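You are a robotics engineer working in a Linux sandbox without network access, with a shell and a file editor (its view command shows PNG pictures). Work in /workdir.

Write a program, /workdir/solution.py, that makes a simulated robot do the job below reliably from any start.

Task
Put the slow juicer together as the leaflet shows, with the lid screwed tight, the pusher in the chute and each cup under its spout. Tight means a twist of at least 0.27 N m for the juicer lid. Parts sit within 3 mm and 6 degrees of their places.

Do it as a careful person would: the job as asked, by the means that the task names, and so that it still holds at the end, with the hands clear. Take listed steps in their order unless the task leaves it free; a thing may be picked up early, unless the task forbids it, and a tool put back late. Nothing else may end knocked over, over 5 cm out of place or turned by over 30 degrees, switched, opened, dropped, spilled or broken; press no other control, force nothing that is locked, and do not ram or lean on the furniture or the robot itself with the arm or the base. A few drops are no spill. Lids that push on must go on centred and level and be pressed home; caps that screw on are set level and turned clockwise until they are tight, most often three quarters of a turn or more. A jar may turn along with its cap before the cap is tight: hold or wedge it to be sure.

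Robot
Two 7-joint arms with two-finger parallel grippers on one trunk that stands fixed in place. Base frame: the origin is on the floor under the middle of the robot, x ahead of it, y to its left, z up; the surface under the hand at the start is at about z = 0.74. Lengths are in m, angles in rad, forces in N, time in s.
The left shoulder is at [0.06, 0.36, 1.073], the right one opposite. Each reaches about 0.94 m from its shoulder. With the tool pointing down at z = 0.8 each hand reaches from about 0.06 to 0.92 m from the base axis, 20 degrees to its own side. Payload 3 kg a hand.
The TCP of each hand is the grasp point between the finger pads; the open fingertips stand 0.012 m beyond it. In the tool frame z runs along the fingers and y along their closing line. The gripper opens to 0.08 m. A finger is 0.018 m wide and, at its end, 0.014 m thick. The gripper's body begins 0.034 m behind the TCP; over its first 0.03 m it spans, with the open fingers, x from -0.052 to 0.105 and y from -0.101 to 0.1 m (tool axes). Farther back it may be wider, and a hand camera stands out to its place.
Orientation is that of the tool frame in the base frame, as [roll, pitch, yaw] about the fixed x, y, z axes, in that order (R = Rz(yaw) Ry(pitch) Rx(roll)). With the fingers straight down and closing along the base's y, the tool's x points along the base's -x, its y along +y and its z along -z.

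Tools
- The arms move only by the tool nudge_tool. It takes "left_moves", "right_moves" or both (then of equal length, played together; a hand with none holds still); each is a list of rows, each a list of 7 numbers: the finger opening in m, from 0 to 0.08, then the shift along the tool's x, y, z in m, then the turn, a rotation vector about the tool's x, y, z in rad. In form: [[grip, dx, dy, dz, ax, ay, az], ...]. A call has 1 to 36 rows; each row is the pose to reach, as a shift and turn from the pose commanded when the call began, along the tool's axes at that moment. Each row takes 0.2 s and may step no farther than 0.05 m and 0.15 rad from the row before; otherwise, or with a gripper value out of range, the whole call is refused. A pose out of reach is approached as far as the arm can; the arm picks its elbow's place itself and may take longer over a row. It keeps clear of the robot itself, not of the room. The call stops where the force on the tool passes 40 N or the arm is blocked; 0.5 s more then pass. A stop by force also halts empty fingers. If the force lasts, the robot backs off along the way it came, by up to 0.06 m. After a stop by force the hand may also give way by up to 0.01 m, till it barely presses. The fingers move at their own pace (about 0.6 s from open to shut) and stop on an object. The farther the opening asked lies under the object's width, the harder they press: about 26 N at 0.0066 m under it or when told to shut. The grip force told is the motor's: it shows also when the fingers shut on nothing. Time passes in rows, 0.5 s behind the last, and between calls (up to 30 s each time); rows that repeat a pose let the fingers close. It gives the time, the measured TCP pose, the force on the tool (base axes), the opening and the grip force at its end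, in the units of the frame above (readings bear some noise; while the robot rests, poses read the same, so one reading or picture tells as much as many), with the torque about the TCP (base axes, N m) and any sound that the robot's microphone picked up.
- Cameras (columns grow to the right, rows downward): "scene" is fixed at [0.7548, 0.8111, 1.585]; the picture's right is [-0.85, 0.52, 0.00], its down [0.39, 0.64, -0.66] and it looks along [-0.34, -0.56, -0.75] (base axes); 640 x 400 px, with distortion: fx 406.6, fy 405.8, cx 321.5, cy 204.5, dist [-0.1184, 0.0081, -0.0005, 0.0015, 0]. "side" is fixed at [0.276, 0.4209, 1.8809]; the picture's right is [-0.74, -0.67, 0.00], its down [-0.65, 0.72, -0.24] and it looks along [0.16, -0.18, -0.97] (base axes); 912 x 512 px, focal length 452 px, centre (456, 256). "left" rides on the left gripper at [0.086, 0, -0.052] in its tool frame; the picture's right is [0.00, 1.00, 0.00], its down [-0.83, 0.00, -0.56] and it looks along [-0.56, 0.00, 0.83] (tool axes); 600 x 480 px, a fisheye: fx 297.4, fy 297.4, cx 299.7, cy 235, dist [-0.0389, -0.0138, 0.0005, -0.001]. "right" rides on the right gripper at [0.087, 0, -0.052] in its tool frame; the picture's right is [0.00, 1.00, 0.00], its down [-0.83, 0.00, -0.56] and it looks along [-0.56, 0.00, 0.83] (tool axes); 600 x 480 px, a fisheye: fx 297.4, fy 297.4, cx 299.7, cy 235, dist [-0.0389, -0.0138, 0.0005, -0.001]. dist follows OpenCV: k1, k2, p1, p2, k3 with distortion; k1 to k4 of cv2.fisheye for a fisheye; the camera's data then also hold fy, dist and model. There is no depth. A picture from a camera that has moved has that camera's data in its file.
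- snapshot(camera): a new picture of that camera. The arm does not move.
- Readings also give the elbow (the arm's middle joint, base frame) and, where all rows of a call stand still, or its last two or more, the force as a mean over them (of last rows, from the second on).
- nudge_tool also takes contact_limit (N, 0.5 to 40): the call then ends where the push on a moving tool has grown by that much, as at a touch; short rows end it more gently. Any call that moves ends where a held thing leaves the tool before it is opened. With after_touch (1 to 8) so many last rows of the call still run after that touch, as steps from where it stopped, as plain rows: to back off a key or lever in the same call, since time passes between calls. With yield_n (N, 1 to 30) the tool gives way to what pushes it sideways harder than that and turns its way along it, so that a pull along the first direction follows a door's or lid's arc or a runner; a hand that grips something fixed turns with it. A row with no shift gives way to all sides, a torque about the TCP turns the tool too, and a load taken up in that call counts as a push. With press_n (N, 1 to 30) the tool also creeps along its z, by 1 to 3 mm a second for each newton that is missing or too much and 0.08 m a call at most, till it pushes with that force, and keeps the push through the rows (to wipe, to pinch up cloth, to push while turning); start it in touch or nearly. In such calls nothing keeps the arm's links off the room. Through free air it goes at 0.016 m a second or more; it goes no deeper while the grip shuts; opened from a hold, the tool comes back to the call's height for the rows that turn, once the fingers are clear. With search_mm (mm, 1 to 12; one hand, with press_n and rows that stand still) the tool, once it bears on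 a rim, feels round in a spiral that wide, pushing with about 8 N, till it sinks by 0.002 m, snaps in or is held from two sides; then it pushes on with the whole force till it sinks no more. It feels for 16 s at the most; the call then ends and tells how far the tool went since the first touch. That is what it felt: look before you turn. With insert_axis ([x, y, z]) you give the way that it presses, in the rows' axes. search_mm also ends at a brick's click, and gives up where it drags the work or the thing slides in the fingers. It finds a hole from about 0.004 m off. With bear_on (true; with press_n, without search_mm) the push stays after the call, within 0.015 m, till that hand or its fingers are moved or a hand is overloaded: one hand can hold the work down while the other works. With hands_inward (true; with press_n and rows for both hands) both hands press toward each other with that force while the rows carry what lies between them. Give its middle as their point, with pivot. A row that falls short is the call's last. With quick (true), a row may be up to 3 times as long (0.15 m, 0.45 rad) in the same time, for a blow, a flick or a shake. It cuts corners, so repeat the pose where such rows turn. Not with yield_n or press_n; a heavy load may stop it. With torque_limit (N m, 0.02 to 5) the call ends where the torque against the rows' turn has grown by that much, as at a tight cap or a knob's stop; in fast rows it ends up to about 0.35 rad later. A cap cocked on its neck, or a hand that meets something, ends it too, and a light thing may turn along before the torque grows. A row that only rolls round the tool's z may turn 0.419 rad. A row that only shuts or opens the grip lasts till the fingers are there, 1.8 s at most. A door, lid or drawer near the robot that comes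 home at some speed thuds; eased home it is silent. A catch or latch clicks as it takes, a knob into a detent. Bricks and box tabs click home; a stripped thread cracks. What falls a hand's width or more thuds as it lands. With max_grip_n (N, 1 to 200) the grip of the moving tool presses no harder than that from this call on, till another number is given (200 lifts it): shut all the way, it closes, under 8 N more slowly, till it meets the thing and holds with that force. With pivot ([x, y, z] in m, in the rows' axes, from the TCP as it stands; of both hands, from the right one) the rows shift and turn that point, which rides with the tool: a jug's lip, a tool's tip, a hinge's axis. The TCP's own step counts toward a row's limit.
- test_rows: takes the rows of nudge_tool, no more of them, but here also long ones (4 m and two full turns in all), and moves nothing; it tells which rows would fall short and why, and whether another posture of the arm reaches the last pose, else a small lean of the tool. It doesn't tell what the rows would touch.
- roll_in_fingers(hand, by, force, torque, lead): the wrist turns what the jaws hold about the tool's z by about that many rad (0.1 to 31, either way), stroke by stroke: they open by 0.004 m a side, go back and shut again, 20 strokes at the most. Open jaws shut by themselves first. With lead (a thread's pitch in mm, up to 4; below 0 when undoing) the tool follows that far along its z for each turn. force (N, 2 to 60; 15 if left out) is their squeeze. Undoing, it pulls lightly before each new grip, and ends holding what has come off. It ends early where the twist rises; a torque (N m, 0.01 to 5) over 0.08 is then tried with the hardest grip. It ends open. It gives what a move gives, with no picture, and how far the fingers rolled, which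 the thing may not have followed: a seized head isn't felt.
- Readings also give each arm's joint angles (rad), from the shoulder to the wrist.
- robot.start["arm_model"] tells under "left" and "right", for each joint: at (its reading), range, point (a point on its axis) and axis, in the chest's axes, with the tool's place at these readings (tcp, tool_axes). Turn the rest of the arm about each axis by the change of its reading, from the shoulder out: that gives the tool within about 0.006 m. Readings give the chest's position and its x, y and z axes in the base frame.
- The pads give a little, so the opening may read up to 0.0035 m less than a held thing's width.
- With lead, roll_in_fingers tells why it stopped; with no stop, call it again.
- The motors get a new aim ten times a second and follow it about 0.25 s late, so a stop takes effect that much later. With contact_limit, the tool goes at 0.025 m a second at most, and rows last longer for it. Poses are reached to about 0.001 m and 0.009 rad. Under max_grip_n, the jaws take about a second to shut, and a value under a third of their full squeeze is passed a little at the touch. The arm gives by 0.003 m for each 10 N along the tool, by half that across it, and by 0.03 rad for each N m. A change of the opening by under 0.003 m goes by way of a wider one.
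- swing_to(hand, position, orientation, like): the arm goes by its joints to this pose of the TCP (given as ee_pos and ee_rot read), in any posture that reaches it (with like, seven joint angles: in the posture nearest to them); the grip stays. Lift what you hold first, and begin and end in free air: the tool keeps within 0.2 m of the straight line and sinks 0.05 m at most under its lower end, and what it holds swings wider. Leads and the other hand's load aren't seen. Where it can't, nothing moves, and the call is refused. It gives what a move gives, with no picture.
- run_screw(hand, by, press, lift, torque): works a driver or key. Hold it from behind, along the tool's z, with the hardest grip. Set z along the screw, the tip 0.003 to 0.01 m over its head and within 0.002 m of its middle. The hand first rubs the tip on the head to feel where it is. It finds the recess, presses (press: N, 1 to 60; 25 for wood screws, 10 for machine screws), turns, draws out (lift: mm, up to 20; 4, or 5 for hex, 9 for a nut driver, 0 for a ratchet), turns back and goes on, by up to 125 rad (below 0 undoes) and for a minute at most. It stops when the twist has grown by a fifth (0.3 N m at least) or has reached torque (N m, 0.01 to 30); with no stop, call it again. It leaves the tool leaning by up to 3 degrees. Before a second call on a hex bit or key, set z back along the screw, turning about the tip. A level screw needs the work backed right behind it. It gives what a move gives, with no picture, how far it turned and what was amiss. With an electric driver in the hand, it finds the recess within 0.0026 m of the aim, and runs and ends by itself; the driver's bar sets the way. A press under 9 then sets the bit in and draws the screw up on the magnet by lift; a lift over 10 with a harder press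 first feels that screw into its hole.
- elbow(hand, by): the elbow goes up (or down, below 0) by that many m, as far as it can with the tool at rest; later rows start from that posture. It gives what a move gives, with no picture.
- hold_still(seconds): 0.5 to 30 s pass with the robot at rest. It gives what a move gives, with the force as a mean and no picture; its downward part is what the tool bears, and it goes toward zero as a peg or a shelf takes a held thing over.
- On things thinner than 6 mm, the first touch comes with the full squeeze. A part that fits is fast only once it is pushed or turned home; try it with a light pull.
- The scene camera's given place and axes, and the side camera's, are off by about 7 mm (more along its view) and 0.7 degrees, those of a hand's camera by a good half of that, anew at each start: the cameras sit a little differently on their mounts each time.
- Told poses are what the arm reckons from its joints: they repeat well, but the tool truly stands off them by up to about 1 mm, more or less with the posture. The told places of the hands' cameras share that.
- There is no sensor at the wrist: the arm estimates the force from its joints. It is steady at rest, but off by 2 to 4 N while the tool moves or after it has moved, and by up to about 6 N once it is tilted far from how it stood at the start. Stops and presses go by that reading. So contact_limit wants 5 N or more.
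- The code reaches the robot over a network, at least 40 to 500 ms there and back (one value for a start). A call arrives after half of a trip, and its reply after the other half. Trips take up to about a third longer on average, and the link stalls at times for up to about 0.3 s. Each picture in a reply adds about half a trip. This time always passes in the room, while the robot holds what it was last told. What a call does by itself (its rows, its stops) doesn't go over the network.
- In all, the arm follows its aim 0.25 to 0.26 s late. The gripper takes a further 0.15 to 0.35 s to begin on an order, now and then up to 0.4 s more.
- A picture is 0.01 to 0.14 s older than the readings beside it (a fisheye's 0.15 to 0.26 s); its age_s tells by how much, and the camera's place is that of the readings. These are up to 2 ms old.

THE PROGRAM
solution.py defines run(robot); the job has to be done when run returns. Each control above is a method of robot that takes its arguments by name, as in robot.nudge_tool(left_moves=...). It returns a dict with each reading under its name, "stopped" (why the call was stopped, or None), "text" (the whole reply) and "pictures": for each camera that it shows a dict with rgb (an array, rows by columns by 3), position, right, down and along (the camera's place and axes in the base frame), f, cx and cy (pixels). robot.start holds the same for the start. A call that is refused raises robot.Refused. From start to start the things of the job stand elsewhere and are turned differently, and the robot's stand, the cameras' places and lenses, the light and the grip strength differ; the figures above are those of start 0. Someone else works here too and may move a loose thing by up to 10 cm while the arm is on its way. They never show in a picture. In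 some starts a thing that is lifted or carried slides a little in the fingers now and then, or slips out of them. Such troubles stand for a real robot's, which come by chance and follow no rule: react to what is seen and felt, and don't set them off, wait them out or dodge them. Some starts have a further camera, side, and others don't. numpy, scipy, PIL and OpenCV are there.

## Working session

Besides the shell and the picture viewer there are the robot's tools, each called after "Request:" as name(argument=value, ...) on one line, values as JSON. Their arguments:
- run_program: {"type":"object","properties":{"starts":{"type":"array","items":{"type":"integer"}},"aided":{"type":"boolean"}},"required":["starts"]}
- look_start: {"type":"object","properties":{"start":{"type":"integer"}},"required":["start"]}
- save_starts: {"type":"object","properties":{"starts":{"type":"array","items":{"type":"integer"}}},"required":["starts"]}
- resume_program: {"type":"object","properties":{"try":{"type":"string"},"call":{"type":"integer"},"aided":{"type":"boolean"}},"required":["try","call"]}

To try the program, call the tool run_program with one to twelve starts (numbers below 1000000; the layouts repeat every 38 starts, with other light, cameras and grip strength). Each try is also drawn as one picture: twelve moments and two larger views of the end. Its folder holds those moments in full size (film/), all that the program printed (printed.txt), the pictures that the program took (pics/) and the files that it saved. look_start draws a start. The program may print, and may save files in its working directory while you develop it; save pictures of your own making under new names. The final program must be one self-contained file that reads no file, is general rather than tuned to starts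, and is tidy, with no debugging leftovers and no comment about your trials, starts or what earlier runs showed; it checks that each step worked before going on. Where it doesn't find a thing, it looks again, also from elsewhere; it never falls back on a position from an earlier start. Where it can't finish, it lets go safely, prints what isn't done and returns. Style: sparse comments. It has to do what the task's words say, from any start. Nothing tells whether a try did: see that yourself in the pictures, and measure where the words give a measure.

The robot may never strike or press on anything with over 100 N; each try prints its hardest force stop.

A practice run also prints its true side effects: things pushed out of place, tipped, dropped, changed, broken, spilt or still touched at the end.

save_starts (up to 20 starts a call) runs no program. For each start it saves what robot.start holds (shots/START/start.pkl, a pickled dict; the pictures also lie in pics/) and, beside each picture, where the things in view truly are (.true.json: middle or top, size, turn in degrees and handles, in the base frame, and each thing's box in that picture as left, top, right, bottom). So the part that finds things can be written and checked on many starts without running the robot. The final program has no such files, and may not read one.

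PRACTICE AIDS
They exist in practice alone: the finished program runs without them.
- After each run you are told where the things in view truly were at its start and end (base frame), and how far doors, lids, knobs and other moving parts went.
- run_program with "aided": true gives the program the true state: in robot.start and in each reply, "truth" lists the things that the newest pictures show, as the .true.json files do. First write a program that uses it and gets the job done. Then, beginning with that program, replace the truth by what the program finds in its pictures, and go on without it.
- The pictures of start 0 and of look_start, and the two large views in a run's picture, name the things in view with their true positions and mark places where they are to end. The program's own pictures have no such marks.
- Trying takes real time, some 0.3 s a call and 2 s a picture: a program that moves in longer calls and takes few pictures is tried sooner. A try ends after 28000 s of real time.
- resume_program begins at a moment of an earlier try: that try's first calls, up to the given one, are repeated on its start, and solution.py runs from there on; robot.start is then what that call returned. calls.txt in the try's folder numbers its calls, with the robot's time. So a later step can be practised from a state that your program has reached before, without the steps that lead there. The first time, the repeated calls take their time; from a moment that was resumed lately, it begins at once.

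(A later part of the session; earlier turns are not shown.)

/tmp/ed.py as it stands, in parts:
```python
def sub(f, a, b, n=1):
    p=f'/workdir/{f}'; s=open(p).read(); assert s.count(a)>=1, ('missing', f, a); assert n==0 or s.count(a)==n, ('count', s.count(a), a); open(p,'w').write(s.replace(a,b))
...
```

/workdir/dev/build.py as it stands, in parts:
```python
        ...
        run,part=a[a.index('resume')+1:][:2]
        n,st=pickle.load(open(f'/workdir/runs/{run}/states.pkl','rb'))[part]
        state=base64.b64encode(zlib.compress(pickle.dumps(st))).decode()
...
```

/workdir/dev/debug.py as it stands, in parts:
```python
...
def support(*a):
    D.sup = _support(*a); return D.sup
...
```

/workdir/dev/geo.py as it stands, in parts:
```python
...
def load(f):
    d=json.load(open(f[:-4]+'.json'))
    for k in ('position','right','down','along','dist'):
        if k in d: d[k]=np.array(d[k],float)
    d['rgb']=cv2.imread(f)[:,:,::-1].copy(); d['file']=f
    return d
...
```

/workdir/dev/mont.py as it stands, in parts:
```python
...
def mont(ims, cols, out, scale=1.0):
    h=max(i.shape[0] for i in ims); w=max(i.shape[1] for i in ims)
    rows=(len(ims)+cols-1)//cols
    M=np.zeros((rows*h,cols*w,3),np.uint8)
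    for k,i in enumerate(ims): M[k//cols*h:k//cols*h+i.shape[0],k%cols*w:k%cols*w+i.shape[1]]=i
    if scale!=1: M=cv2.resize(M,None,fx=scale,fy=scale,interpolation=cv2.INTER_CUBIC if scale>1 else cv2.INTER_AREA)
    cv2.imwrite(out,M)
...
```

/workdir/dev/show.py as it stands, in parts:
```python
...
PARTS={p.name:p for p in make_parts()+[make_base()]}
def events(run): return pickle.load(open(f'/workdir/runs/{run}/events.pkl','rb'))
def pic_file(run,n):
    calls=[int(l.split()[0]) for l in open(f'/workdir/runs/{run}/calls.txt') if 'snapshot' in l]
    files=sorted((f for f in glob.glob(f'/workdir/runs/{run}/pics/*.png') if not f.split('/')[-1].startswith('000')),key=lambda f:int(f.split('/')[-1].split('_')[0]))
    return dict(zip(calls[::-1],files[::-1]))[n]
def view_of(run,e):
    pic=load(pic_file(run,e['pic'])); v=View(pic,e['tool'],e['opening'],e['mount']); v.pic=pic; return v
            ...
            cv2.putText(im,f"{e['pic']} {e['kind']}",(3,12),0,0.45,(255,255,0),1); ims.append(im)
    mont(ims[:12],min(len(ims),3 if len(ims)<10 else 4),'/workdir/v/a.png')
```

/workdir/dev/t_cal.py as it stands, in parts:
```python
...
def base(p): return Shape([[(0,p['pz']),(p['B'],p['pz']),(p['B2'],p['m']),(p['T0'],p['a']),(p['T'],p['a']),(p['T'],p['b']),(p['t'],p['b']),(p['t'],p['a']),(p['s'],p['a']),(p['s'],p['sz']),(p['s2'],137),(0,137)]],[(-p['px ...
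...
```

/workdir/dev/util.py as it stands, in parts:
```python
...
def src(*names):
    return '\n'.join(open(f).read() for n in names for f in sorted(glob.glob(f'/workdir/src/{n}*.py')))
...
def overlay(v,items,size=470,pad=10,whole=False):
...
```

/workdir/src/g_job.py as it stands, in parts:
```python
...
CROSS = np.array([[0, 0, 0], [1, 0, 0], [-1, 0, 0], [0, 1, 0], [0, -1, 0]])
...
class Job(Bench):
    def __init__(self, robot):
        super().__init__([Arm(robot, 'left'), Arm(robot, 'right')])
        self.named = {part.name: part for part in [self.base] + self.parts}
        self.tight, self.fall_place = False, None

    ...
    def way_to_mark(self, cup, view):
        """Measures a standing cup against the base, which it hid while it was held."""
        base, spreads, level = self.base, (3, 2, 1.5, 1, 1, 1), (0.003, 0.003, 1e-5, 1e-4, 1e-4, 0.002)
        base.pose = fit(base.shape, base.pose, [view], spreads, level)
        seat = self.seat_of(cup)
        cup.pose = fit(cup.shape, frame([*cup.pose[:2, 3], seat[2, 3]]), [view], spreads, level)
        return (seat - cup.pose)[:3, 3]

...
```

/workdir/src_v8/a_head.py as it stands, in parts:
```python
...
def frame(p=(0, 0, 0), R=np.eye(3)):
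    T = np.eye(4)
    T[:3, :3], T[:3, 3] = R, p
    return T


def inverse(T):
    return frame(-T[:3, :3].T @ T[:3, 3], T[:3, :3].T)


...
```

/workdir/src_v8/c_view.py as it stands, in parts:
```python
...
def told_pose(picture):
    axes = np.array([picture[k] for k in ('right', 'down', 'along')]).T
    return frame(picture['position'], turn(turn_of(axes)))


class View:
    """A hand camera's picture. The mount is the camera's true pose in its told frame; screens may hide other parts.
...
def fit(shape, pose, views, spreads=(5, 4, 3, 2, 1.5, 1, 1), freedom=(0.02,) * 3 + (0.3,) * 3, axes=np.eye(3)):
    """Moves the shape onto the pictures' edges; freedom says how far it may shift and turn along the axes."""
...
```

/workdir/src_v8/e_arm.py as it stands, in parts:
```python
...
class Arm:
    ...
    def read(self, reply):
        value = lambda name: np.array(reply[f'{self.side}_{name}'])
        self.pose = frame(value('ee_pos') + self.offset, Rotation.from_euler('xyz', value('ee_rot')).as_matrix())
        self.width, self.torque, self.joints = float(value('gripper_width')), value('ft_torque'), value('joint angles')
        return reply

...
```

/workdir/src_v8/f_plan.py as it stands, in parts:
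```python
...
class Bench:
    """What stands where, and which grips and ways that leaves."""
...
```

```bash
cd /workdir; md5sum solution.py final_v3.py; for r in runs/044_*; do echo $r; grep -E 'mark|TROUBLE' $r/log.txt | cut -c1-170; done; echo; sed -n '/===== juice/,$p' runs/044_start179/log.txt | cut -c1-200; grep -n 'sieve' runs/044_start179/log.txt runs/043_start179/log.txt
```

```text
ab93dc1029303281881c996a913f57de  solution.py
88b9fea3dc8c5d78da1a09ad2adfd481  final_v3.py
runs/044_start114
102   177    mark [-0.7 -2.  -0. ] p[564.7 194.5   8. ] t0.0 y-0 | err[-1.  0.  0.] true t0 y121.0 base p[564.   99.5   0. ] t0.0 y0 | err[-1. -0.  0.] true t0 y-90.0
108   188    mark [ 0.   0.3 -0. ] p[563.5 192.4   8. ] t0.0 y-0 | err[-2.  0.  0.] true t0 y121.0 base p[563.6  99.7   0. ] t0.0 y0 | err[-1. -0.  0.] true t0 y-90.0
140   238    mark [-1.3 -1.6 -0. ] p[565.    9.7   8. ] t0.0 y-0 | err[-1.  1.  0.] true t0 y86.0 base p[563.8 101.2   0. ] t0.0 y-0 | err[-1.  1.  0.] true t0 y-90.0
146   249    mark [ 0.4 -0.1 -0. ] p[563.7   8.7   8. ] t0.0 y0 | err[-1.  1.  0.] true t0 y86.0 base p[564.2 101.6   0. ] t0.0 y-0 | err[-1.  2.  0.] true t0 y-90.0
runs/044_start179
108   184    mark [-0.1  1.7 -0. ] p[465.7 141.9   8. ] t0.0 y-0 | err[1. 2. 0.] true t0 y-56.0 base p[465.6  50.6   0. ] t0.0 y0 | err[1. 1. 0.] true t0 y-90.0
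114   194    mark [-0.1  0.6 -0. ] p[465.7 143.7   8. ] t0.0 y-0 | err[1. 2. 0.] true t0 y-56.0 base p[465.6  51.3   0. ] t0.0 y0 | err[1. 1. 0.] true t0 y-90.0
150   256    mark [ 0.9 -2.6  0. ] p[465.2 -39.4   8.1] t0.0 y-0 | err[2. 5. 0.] true t0 y128.0 base p[466.2  51.    0.1] t0.0 y-0 | err[1. 1. 1.] true t0 y-90.0
156   267    mark [ 0.9  2.7 -0. ] p[465.2 -44.6   8.1] t0.0 y-0 | err[1. 1. 0.] true t0 y128.0 base p[466.2  51.1   0.1] t0.0 y-0 | err[1. 1. 1.] true t0 y-90.0
162   278    mark [-0.3 -0.1 -0. ] p[466.3 -41.4   8.1] t0.0 y-0 | err[0. 2. 0.] true t0 y128.0 base p[466.1  51.5   0.1] t0.0 y-0 | err[1. 2. 1.] true t0 y-90.0
runs/044_start25
 94   153    mark [ 1.3 -1.6 -0. ] p[563.3  43.3   8. ] t0.0 y0 | err[-1. -1. -0.] true t0 y60.0 base p[564.7 -51.3  -0. ] t0.0 y0 | err[-0. -1.  0.] true t0 y-90.0
100   163    mark [-0. -0. -0.] p[564.5  42.1   8. ] t0.0 y0 | err[-0. -1. -0.] true t0 y60.0 base p[564.6 -50.9  -0. ] t0.0 y0 | err[-0. -1.  0.] true t0 y-90.0
134   210    mark [-0.3  0.3 -0. ] p[ 564.6 -143.7    7.9] t0.0 y-0 | err[-1. -1. -0.] true t0 y-84.0 base p[564.2 -50.4  -0.1] t0.0 y0 | err[-1. -0.  0.] true t0 y-90.0
runs/044_start26
112   181    mark [ 1.3 -2.8 -0. ] p[763.4  43.6   8. ] t0.0 y0 | err[-1. -1. -0.] true t0 y106.0 base p[764.7 -52.2  -0. ] t0.0 y0 | err[-0. -2.  0.] true t0 y-90.0
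118   193    mark [0.4 0.6 0. ] p[764.1  40.6   8. ] t0.0 y0 | err[-1. -1. -0.] true t0 y106.0 base p[764.5 -51.8  -0. ] t0.0 y0 | err[-0. -2.  0.] true t0 y-90.0
152   256    mark [ 1.5 -0.5 -0. ] p[ 762.8 -141.5    8.1] t0.0 y-0 | err[-0.  2.  0.] true t0 y-18.0 base p[764.4 -49.    0.1] t0.0 y-0 | err[-1.  1.  1.] true t0 y-90.0
runs/044_start40
 74   122    TROUBLE in take the juice cup has moved sup 0.04
118   197    TROUBLE in carry the juice cup slipped out of the fingers sup 0.71
164   270    mark [ 0.6  1.8 -0. ] p[612.8  -8.9   8.1] t0.0 y0 | err[-2.  0.  0.] true t0 y121.0 base p[ 613.5 -100.1    0.1] t0.0 y0 | err[-2. -0.  1.] true t0 y-90.0
170   281    mark [-0.2  0.9 -0. ] p[613.7  -8.5   8.1] t0.0 y0 | err[-2. -0.  0.] true t0 y121.0 base p[ 613.7 -100.6    0.1] t0.0 y0 | err[-1. -1.  1.] true t0 y-90.0
202   325    mark [-2.1  0.8 -0. ] p[ 616.3 -192.3    8.1] t0.0 y0 | err[-2.  1.  0.] true t0 y-60.0 base p[614.4 -98.5   0.1] t0.0 y-0 | err[-1.  2.  1.] true t0 y-90.0
208   336    mark [ 0.6 -0.6 -0. ] p[ 613.7 -191.2    8.1] t0.0 y0 | err[-1.  1.  0.] true t0 y-60.0 base p[614.5 -98.8   0.1] t0.0 y-0 | err[-0.  1.  1.] true t0 y-90.0
runs/044_start89
 98   174    mark [-2.3 -1.1 -0. ] p[516.5  45.5   8. ] t0.0 y0 | err[-2.  2.  0.] true t0 y131.0 base p[514.4 -48.6   0. ] t0.0 y0 | err[-1.  1.  0.] true t0 y-90.0
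104   186    mark [ 0.6  0.1 -0. ] p[513.6  44.6   8. ] t0.0 y-0 | err[-1.  2.  0.] true t0 y131.0 base p[514.5 -48.3   0. ] t0.0 y0 | err[-0.  2.  0.] true t0 y-90.0
136   236    mark [ 1.6 -1.4 -0. ] p[ 513.1 -139.3    8.1] t0.0 y-0 | err[-1.  2.  0.] true t0 y-118.0 base p[514.6 -47.7   0.1] t0.0 y0 | err[-0.  2.  1.] true t0 y-90.0
142   248    mark [ 0.7  0.4 -0. ] p[ 514.3 -141.4    8.1] t0.0 y0 | err[0. 1. 0.] true t0 y-118.0 base p[515.  -48.    0.1] t0.0 y-0 | err[-0.  2.  1.] true t0 y-90.0

 74   100  ===== juice cup
 91   159    refresh juice cup True p[334.5 117.4  -0. ] t0.0 y12 | err[ 0.  1. -0.] true t0 y-7.0
 91   159    seen juice cup p[334.5 117.4  -0. ] t0.0 y12 | err[ 0.  1. -0.] true t0 y-7.0 merit [0.72, 0.73]
 91   159    gloom 0.20
 91   159    plan ('0.7', 'left', 'p[334. 117.  70.] lean0 y-42', 'seat', 'p[465. 144.  78.] lean0 y-90')
 97   169    took juice cup p[334.2 117.5   0.1] t0.0 y12 pre 0.71 w 55.4 q [ 0.85  0.12 -0.11  2.82  0.04  0.2  -0.03]
101   176    gauge p[465.3 179.4  26.8] t0.7 y-36 | err[1. 2. 1.] true t0 y-55.0 slid [ 1.   0.3 -0.3] [ 6. -8. -7.] s0 0.73 max 0.73 k0 w 55.4
101   176    target [465.4 143.1] base [465.6  50.1]
101   176    SKEW [ 0.8 -1.9  0. ]
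103   178    gauge p[466.5 141.9  15. ] t0.4 y-36 | err[0. 2. 1.] true t1 y-56.0 slid [ 1.2  0.3 -0.5] [ 7. -8. -7.] s0 0.78 max 0.78 k0 w 55.4
103   178    target [465.3 143.7] base [465.4  50.7]
103   178    SKEW [ 0.8 -1.9  0. ]
104   180    .  {'contact_limit': 8} z78.9 F [-2.5, 0.3, 0.0] T [0.05, -0.3, 0.06] w 0.0554 stopped in row 5 (left hand): CONTACT
105   180    gaugeN p[466.7 142.4   9.3] t0.4 y-36 | err[0. 2. 1.] true t1 y-56.0 slid [ 1.2  0.3 -0.5] [  7.  -6. -11.] s0 0.78 max 0.78 k0 w 55.4
105   180    pressed True proud 1.3
108   184    mark [-0.1  1.7 -0. ] p[465.7 141.9   8. ] t0.0 y-0 | err[1. 2. 0.] true t0 y-56.0 base p[465.6  50.6   0. ] t0.0 y0 | err[1. 1. 0.] true t0 y-90.0
111   191    .  {'contact_limit': 8} z78.7 F [-1.8, 2.0, -0.3] T [-0.18, -0.23, 0.1] w 0.0554 stopped in row 8 (left hand): CONTACT
114   194    mark [-0.1  0.6 -0. ] p[465.7 143.7   8. ] t0.0 y-0 | err[1. 2. 0.] true t0 y-56.0 base p[465.6  51.3   0. ] t0.0 y0 | err[1. 1. 0.] true t0 y-90.0
114   194    sits True p[465.7 143.7   8. ] t0.0 y-0 | err[1. 2. 0.] true t0 y-56.0 off seat [ 0.1 -0.6  0. ] s0 0.83 max 0.83 k0
114   194    sits True p[465.7 143.7   8. ] t0.0 y-0 | err[1. 2. 0.] true t0 y-56.0 off seat [ 0.1 -0.6  0. ] s0 0.83 max 0.83 k0
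114   194  ===== pulp cup
132   226    refresh pulp cup True p[ 273.2 -201.6    0.1] t0.0 y7 | err[0. 0. 0.] true t0 y-99.0
132   226    seen pulp cup p[ 273.2 -201.6    0.1] t0.0 y7 | err[0. 0. 0.] true t0 y-99.0 merit [0.72, 0.64]
132   226    plan ('3.8', 'right', 'p[ 273. -202.   73.] lean31 y43', 'seat', 'p[466. -42.  81.] lean31 y-90')
139   240    took pulp cup p[ 272.9 -201.5    0.1] t0.0 y7 pre 0.75 w 55.2 q [ 0.62  0.08  0.04  2.78 -0.07  0.82 -0.03]
143   248    gauge p[466.3 -74.7  26.4] t0.6 y-126 | err[1. 1. 1.] true t0 y127.0 slid [ 0.7  0.6 -0.4] [1. 7. 1.] s0 0.71 max 0.71 k0 w 55.2
143   248    target [466.2 -41.7] base [466.   51.3]
143   248    SKEW [-3.4  0.4  0. ]
145   250    gauge p[462.8 -41.6  14.9] t0.4 y-126 | err[1. 1. 1.] true t0 y127.0 slid [ 0.8  0.6 -0.4] [ 1. 11. -1.] s0 0.69 max 0.69 k0 w 55.2
145   250    target [466.4 -42.1] base [466.4  50.9]
145   250    SKEW [-3.4  0.4  0. ]
146   252    .  {'contact_limit': 8} z81.4 F [1.9, -0.3, 0.8] T [0.05, 0.15, 0.18] w 0.0552 stopped in row 5 (right hand): CONTACT
147   252    gaugeN p[463.4 -41.8   9.3] t0.2 y-126 | err[1. 1. 1.] true t1 y128.0 slid [ 0.8  0.6 -0.4] [1. 8. 0.] s0 0.67 max 0.68 k0 w 55.2
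147   252    pressed True proud 1.1
150   256    mark [ 0.9 -2.6  0. ] p[465.2 -39.4   8.1] t0.0 y-0 | err[2. 5. 0.] true t0 y128.0 base p[466.2  51.    0.1] t0.0 y-0 | err[1. 1. 1.] true t0 y-90.0
153   264    .  {'contact_limit': 8} z81.9 F [1.7, 3.0, 0.9] T [0.07, 0.0, 0.21] w 0.0552 stopped in row 9 (right hand): CONTACT
156   267    mark [ 0.9  2.7 -0. ] p[465.2 -44.6   8.1] t0.0 y-0 | err[1. 1. 0.] true t0 y128.0 base p[466.2  51.1   0.1] t0.0 y-0 | err[1. 1. 1.] true t0 y-90.0
159   274    .  {'contact_limit': 8} z82.9 F [3.2, -0.2, 1.6] T [0.0, 0.19, 0.36] w 0.0552 stopped in row 9 (right hand): CONTACT
162   278    mark [-0.3 -0.1 -0. ] p[466.3 -41.4   8.1] t0.0 y-0 | err[0. 2. 0.] true t0 y128.0 base p[466.1  51.5   0.1] t0.0 y-0 | err[1. 2. 1.] true t0 y-90.0
162   278    sits True p[466.3 -41.4   8.1] t0.0 y-0 | err[0. 2. 0.] true t0 y128.0 off seat [0.3 0.1 0. ] s0 0.74 max 0.74 k0
162   278    sits True p[466.3 -41.4   8.1] t0.0 y-0 | err[0. 2. 0.] true t0 y128.0 off seat [0.3 0.1 0. ] s0 0.74 max 0.74 k0
162   278    sits True p[466.3 -41.4   8.1] t0.0 y-0 | err[0. 2. 0.] true t0 y128.0 off seat [0.3 0.1 0. ] s0 0.74 max 0.74 k0
162   278  END real 383 cpu 48
runs/044_start179/log.txt:8: 74   100  sieve p[278.5 223.2  27. ] t79.9 y-15 | err[ 0.  1. -1.] true t80 y168.0
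runs/043_start179/log.txt:8: 72    98  sieve p[278.6 223.1  26.7] t79.6 y-11 | err[ 0.  1. -2.] true t80 y168.0
```

View /workdir/runs/044_start179/film.png

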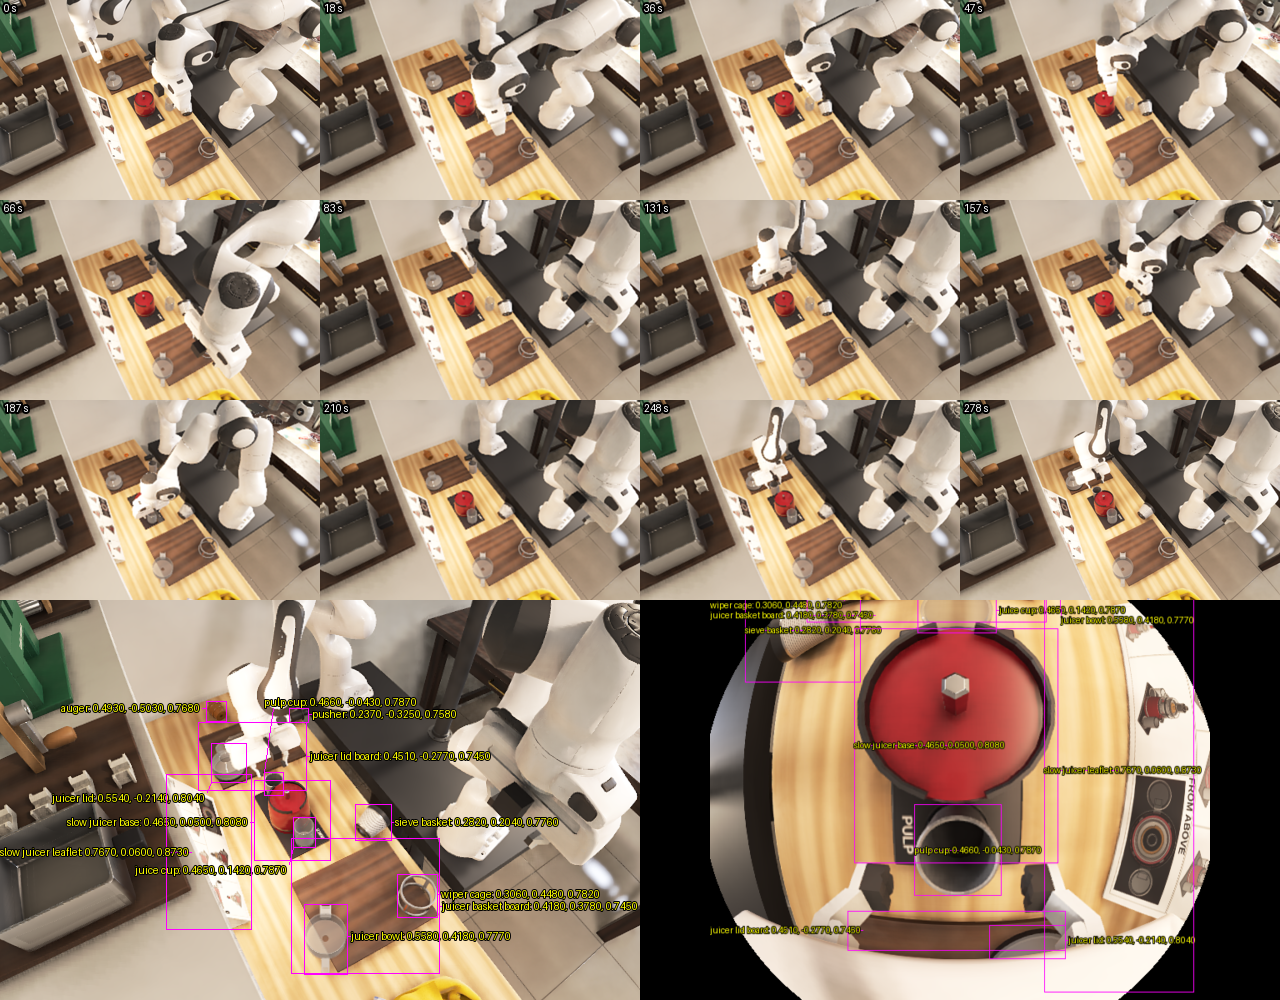

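```bash
cd /workdir/dev; cat > t_x.py <<'E'
from show import *
run='044_start179'; ev=events(run); base=PARTS['base']; cup=PARTS['pulp cup']; sieve=PARTS['sieve']
calls=[int(l.split()[0]) for l in open(f'/workdir/runs/{run}/calls.txt') if 'snapshot' in l]; print(calls)
st=pickle.load(open(f'/workdir/runs/{run}/states.pkl','rb')); S=st['juice cup'][1]['poses']['sieve']; A=st['juice cup'][1]['arms']
ims=[]
for n in [c for c in calls if 80<c<=114][:7]:
    f=pic_file(run,n); pic=load(f); a=A['right' in f.split('/')[-1]]
    v=View(pic,told_pose(pic)@inverse(a['camera']),0.08,a['mount']); v.pic=pic
    im=overlay(v,[(sieve.shape,S)],size=400,whole=True); cv2.putText(im,f"{n} sup {support(sieve.shape,S,[v]):.2f}",(3,12),0,0.45,(255,255,0),1); ims.append(im)
mont(ims,4,'/workdir/v/a.png')
f=pic_file(run,150); pic=load(f); a=A[1]; v=View(pic,told_pose(pic)@inverse(a['camera']),0.062,a['mount']); v.pic=pic
ims=[]; lv=(0.003,0.003,1e-5,1e-4,1e-4,0.002)
for p in ((465.2,-39.4),(463.4,-41.8),(463.5,-43)):
    C=fit(cup.shape,frame([p[0]/1000,p[1]/1000,0.748]),[v],(3,2,1.5,1,1,1),lv); print(p,C[:2,3]*1000,support(cup.shape,C,[v]))
    ims.append(overlay(v,[(cup.shape,C)],size=450,pad=25))
mont(ims,3,'/workdir/v/b.png')
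E
python3 t_x.py
```

```text
[10, 16, 21, 27, 33, 36, 39, 42, 55, 58, 61, 65, 68, 71, 74, 87, 91, 94, 101, 103, 105, 108, 114, 128, 132, 136, 143, 145, 147, 150, 156, 162]
(465.2, -39.4) [465.209 -39.476] 0.44137096412519966
(463.4, -41.8) [463.434 -42.681] 0.6254937704090465
(463.5, -43) [463.435 -42.685] 0.626482372181573
```

View /workdir/v/a.png

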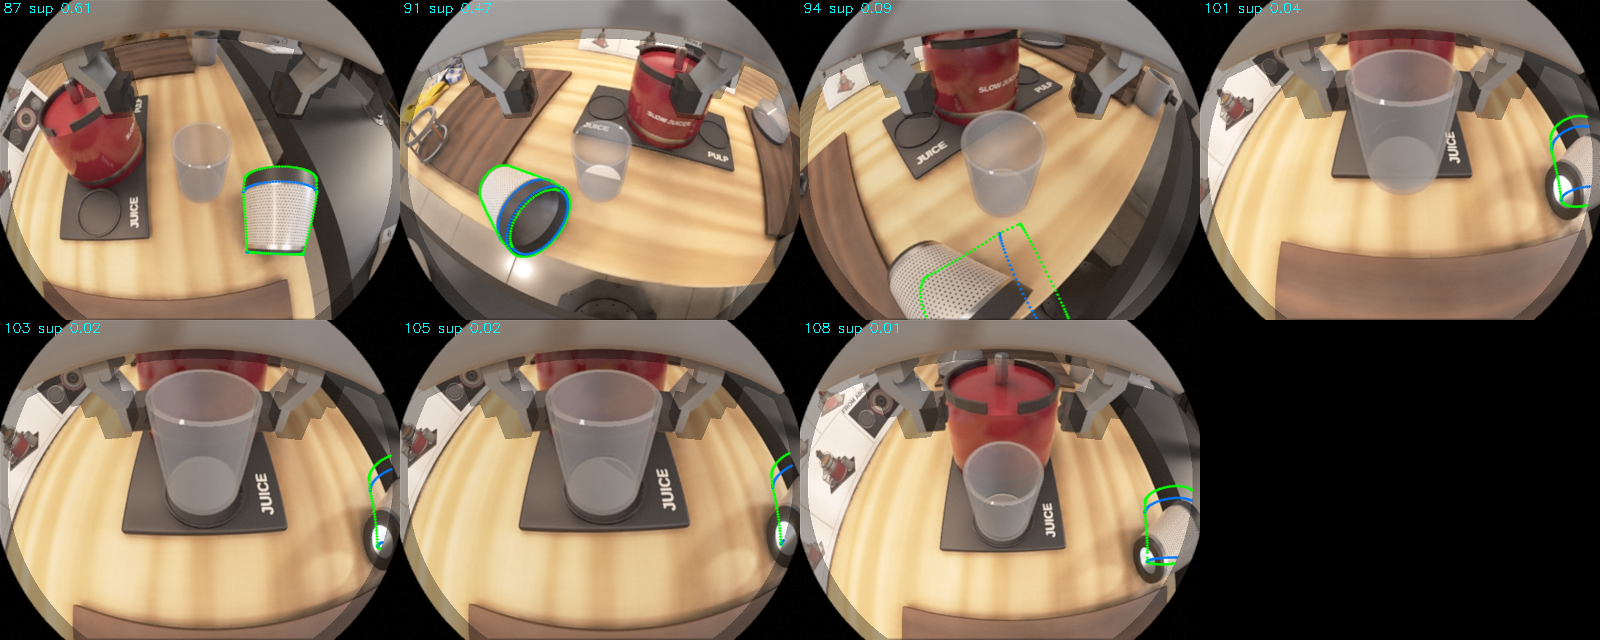

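View /workdir/v/b.png

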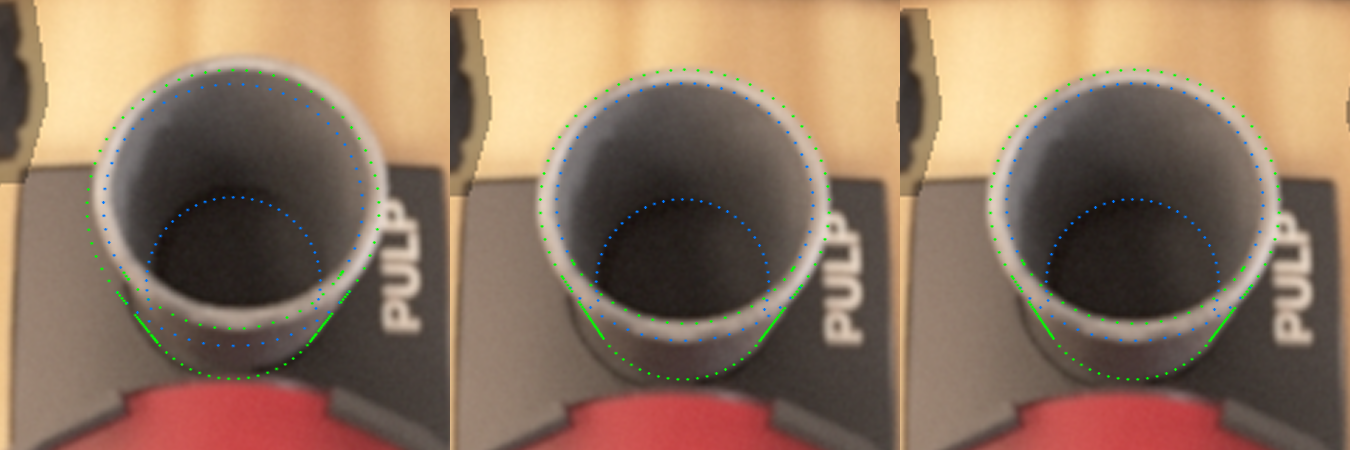

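```bash
cd /workdir; python3 - <<'E'
exec(open('/tmp/ed.py').read())
f='src/g_job.py'
sub(f,'''        cup.pose = fit(cup.shape, frame([*cup.pose[:2, 3], seat[2, 3]]), [view], spreads, level)
''','''        starts = (frame([*cup.pose[:2, 3], seat[2, 3]] + step) for step in 0.003 * CROSS)
        poses = [fit(cup.shape, start, [view], spreads, level) for start in starts]
        cup.pose = max(poses, key=lambda pose: support(cup.shape, pose, [view]))
''')
E
cat > dev/t_cupfit4.py <<'E'
from show import *
exec(src('e','f','g'))
from multiprocessing import Pool
R=pickle.load(open('cupfit.pkl','rb'))
def one(r):
    run,name=r['run'],r['name']; ev=events(run); st=pickle.load(open(f'/workdir/runs/{run}/states.pkl','rb'))
    job=Job.__new__(Job); Bench.__init__(job,[]); cup=job.parts[name=='pulp cup']
    job.base.pose=st['pulp cup' if name=='juice cup' else 'bowl'][1]['poses']['base']
    s=[e for e in ev if e['kind']=='sits' and e['pic']==r['pic']][0]; cup.pose=s['pose']
    v=view_of(run,s); v.screens=[job.base,cup]
    return dict(r,M=-job.way_to_mark(cup,v)[:2]*1000)
if __name__=='__main__':
    with Pool(2) as p: Q=p.map(one,[r for r in R if 'T' in r and np.abs(r['T']).max()<6],4)
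    for name in ('juice cup','pulp cup'):
        q=[r for r in Q if r['name']==name]; T=np.array([r['T'] for r in q]); M=np.array([r['M'] for r in q]); d=M-T
        print(name,len(q),'mean %5.2f %5.2f'%tuple(d.mean(0)),'sd %.2f %.2f'%tuple(d.std(0)),'max',np.round(np.sort(np.linalg.norm(d,axis=1))[-5:],1),'flagged',(np.linalg.norm(M,axis=1)>1.6).sum())
    for r in sorted(Q,key=lambda r:-np.linalg.norm(r['M']-r['T']))[:6]: print(r['run'],r['name'],r['T'],r['M'],r['B'][0],np.mean([l[2][0] for l in r['later']],0) if r['later'] else None)
E
cd dev; OMP_NUM_THREADS=1 python3 t_cupfit4.py; cd ..; python3 dev/build.py skew knock seal stop cage
```

```text
juice cup 77 mean -0.08  0.45 sd 0.57 0.51 max [1.7 1.9 2.  2.  2. ] flagged 1
pulp cup 77 mean -0.38 -0.44 sd 0.58 0.54 max [1.8 2.  2.  2.3 2.3] flagged 7
026_start97 pulp cup [-0.161 -0.   ] [-0.717 -2.264] [-0.689 -2.047] [-0.513 -2.272]
041_start69 pulp cup [-1.914  1.   ] [-1.496 -1.271] [-1.479 -1.272] [-1.87  -0.287]
025_start79 pulp cup [1.121 1.   ] [-0.319 -0.393] [-0.298 -0.411] [ 0.085 -0.395]
019_start45 juice cup [ 0.125 -2.   ] [ 0.109 -0.013] [ 0.11  -0.021] [-0.156  0.309]
023_start59 pulp cup [ 1.067 -0.   ] [-0.56  -1.123] [-0.558 -1.169] [-0.216 -1.045]
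033_start133 juice cup [2.158 0.   ] [0.456 0.997] [0.457 0.974] [0.09 1.2 ]
1902 lines
```

Request:
run_program(starts=[179,69,25], aided=true)

```text
start 179: the program ran to its end; ended at 901 s after 492 calls; force stops 0; side effects: none; picture: runs/045_start179/film.png
truly, at the start (base frame, m): juice cup middle [0.334, 0.116, 0.779], turned -7.0 degrees; pulp cup middle [0.273, -0.202, 0.779], turned -99.0 degrees; juicer bowl middle [0.558, 0.418, 0.777], turned -121.0 degrees; shaft seal middle [0.367, -0.451, 0.745], turned 111.0 degrees; wiper cage middle [0.306, 0.448, 0.782], turned 16.0 degrees; sieve basket middle [0.266, 0.187, 0.775], turned 168.0 degrees; auger middle [0.493, -0.503, 0.768], turned 52.0 degrees; pusher middle [0.237, -0.325, 0.758], turned 89.0 degrees; juicer lid middle [0.554, -0.214, 0.804], turned -79.0 degrees; slow juicer leaflet middle [0.767, 0.06, 0.873], turned -98.0 degrees; slow juicer base middle [0.465, 0.05, 0.808], turned -90.0 degrees; juicer basket board middle [0.418, 0.378, 0.745], turned -92.0 degrees; short shaft roller middle [0.839, -0.147, 1.436], turned -90.0 degrees; bearing block middle [0.745, 0.327, 1.419], turned -90.0 degrees; roller board middle [0.875, -0.245, 1.435], turned -90.0 degrees; juicer lid board middle [0.451, -0.277, 0.745], turned -91.0 degrees
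truly, at the end (base frame, m): juice cup middle [0.466, 0.144, 0.787], turned 165.0 degrees; pulp cup middle [0.465, -0.043, 0.787], turned 116.0 degrees; juicer bowl middle [0.465, 0.049, 0.871], turned -90.0 degrees; shaft seal middle [0.465, 0.05, 0.854], turned 156.0 degrees; wiper cage middle [0.306, 0.448, 0.782], turned 16.0 degrees; sieve basket middle [0.266, 0.187, 0.775], turned 168.0 degrees; auger middle [0.493, -0.503, 0.768], turned 52.0 degrees; pusher middle [0.237, -0.325, 0.758], turned 89.0 degrees; juicer lid middle [0.554, -0.214, 0.804], turned -79.0 degrees; slow juicer base middle [0.465, 0.05, 0.808], turned -90.0 degrees; slow juicer leaflet middle [0.767, 0.06, 0.873], turned -98.0 degrees; juicer lid board middle [0.451, -0.277, 0.745], turned -91.0 degrees; juicer basket board middle [0.418, 0.378, 0.745], turned -92.0 degrees
bowl: the bowl slipped out of the fingers
pulp cup: the pulp cup does not show in the fingers
pulp cup: the pulp cup slipped out of the fingers
seal: the seal slipped out of the fingers

start 69: the program ran to its end; ended at 848 s after 411 calls; force stops 0; side effects: none; picture: runs/045_start69/film.png
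truly, at the start (base frame, m): juice cup middle [0.47, -0.207, 0.79], turned 147.0 degrees; pulp cup middle [0.487, -0.306, 0.79], turned -155.0 degrees; juicer bowl middle [0.586, 0.498, 0.777], turned -88.0 degrees; shaft seal middle [0.306, -0.105, 0.75], turned -70.0 degrees; wiper cage middle [0.386, 0.576, 0.78], turned 9.0 degrees; sieve basket middle [0.316, 0.263, 0.778], turned -82.0 degrees; auger middle [0.339, -0.284, 0.793], turned -117.0 degrees; pusher middle [0.586, 0.017, 0.774], turned 138.0 degrees; juicer lid middle [0.632, -0.219, 0.802], turned -177.0 degrees; bearing block middle [0.745, 0.377, 1.419], turned -90.0 degrees; bearing block middle [0.787, 0.377, 1.419], turned -90.0 degrees; bearing block middle [0.829, 0.377, 1.419], turned -90.0 degrees; crank middle [0.801, 0.307, 1.458], turned -90.0 degrees; mash pan middle [0.805, 0.473, 1.433], turned -90.0 degrees; hopper board middle [0.875, 0.395, 1.447], turned -90.0 degrees; juicer lid board middle [0.467, -0.192, 0.745], turned -91.0 degrees
truly, at the end (base frame, m): juice cup middle [0.342, 0.034, 0.028], turned 31.0 degrees; pulp cup middle [0.465, 0.006, 0.787], turned -110.0 degrees; juicer bowl middle [0.465, 0.1, 0.871], turned -90.0 degrees; shaft seal middle [0.306, -0.105, 0.75], turned -70.0 degrees; wiper cage middle [0.386, 0.576, 0.78], turned 9.0 degrees; sieve basket middle [0.316, 0.263, 0.778], turned -82.0 degrees; auger middle [0.339, -0.284, 0.793], turned -117.0 degrees; pusher middle [0.586, 0.017, 0.774], turned 138.0 degrees; juicer lid middle [0.632, -0.219, 0.802], turned -177.0 degrees
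juice cup: the juice cup slipped out of the fingers
juice cup: the juice cup was not found
Stopped: the juice cup could not be put in its place. Not done: juice cup, pulp cup, seal, cage, sieve, auger, lid, pusher

start 25: the program ran to its end; ended at 574 s after 334 calls; force stops 0; side effects: none; picture: runs/045_start25/film.png
truly, at the start (base frame, m): juice cup middle [0.408, -0.163, 0.779], turned 52.0 degrees; pulp cup middle [0.56, -0.435, 0.79], turned -150.0 degrees; juicer bowl middle [0.668, 0.264, 0.776], turned -5.0 degrees; shaft seal middle [0.508, -0.644, 0.745], turned 44.0 degrees; wiper cage middle [0.394, 0.338, 0.782], turned 5.0 degrees; sieve basket middle [0.397, 0.115, 0.789], turned -26.0 degrees; auger middle [0.681, -0.458, 0.793], turned 176.0 degrees; pusher middle [0.361, -0.443, 0.774], turned -154.0 degrees; juicer lid middle [0.666, -0.287, 0.804], turned -10.0 degrees; slow juicer base middle [0.565, -0.05, 0.808], turned -90.0 degrees; juicer lid board middle [0.535, -0.353, 0.745], turned -90.0 degrees; juicer basket board middle [0.506, 0.229, 0.745], turned -91.0 degrees
truly, at the end (base frame, m): juice cup middle [0.565, 0.042, 0.787], turned 157.0 degrees; pulp cup middle [0.566, -0.143, 0.787], turned -86.0 degrees; juicer bowl middle [0.565, -0.05, 0.871], turned -90.0 degrees; shaft seal middle [0.564, -0.05, 0.854], turned -164.0 degrees; wiper cage middle [0.394, 0.338, 0.782], turned 5.0 degrees; sieve basket middle [0.397, 0.115, 0.789], turned -26.0 degrees; auger middle [0.681, -0.458, 0.793], turned 176.0 degrees; pusher middle [0.361, -0.443, 0.774], turned -154.0 degrees; juicer lid middle [0.666, -0.287, 0.804], turned -10.0 degrees; slow juicer base middle [0.565, -0.05, 0.808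], turned -90.0 degrees; slow juicer leaflet middle [0.882, -0.05, 0.873], turned -89.0 degrees; juicer basket board middle [0.506, 0.229, 0.745], turned -91.0 degrees; juicer lid board middle [0.535, -0.353, 0.745], turned -90.0 degrees
pulp cup: the pulp cup does not show in the fingers
```

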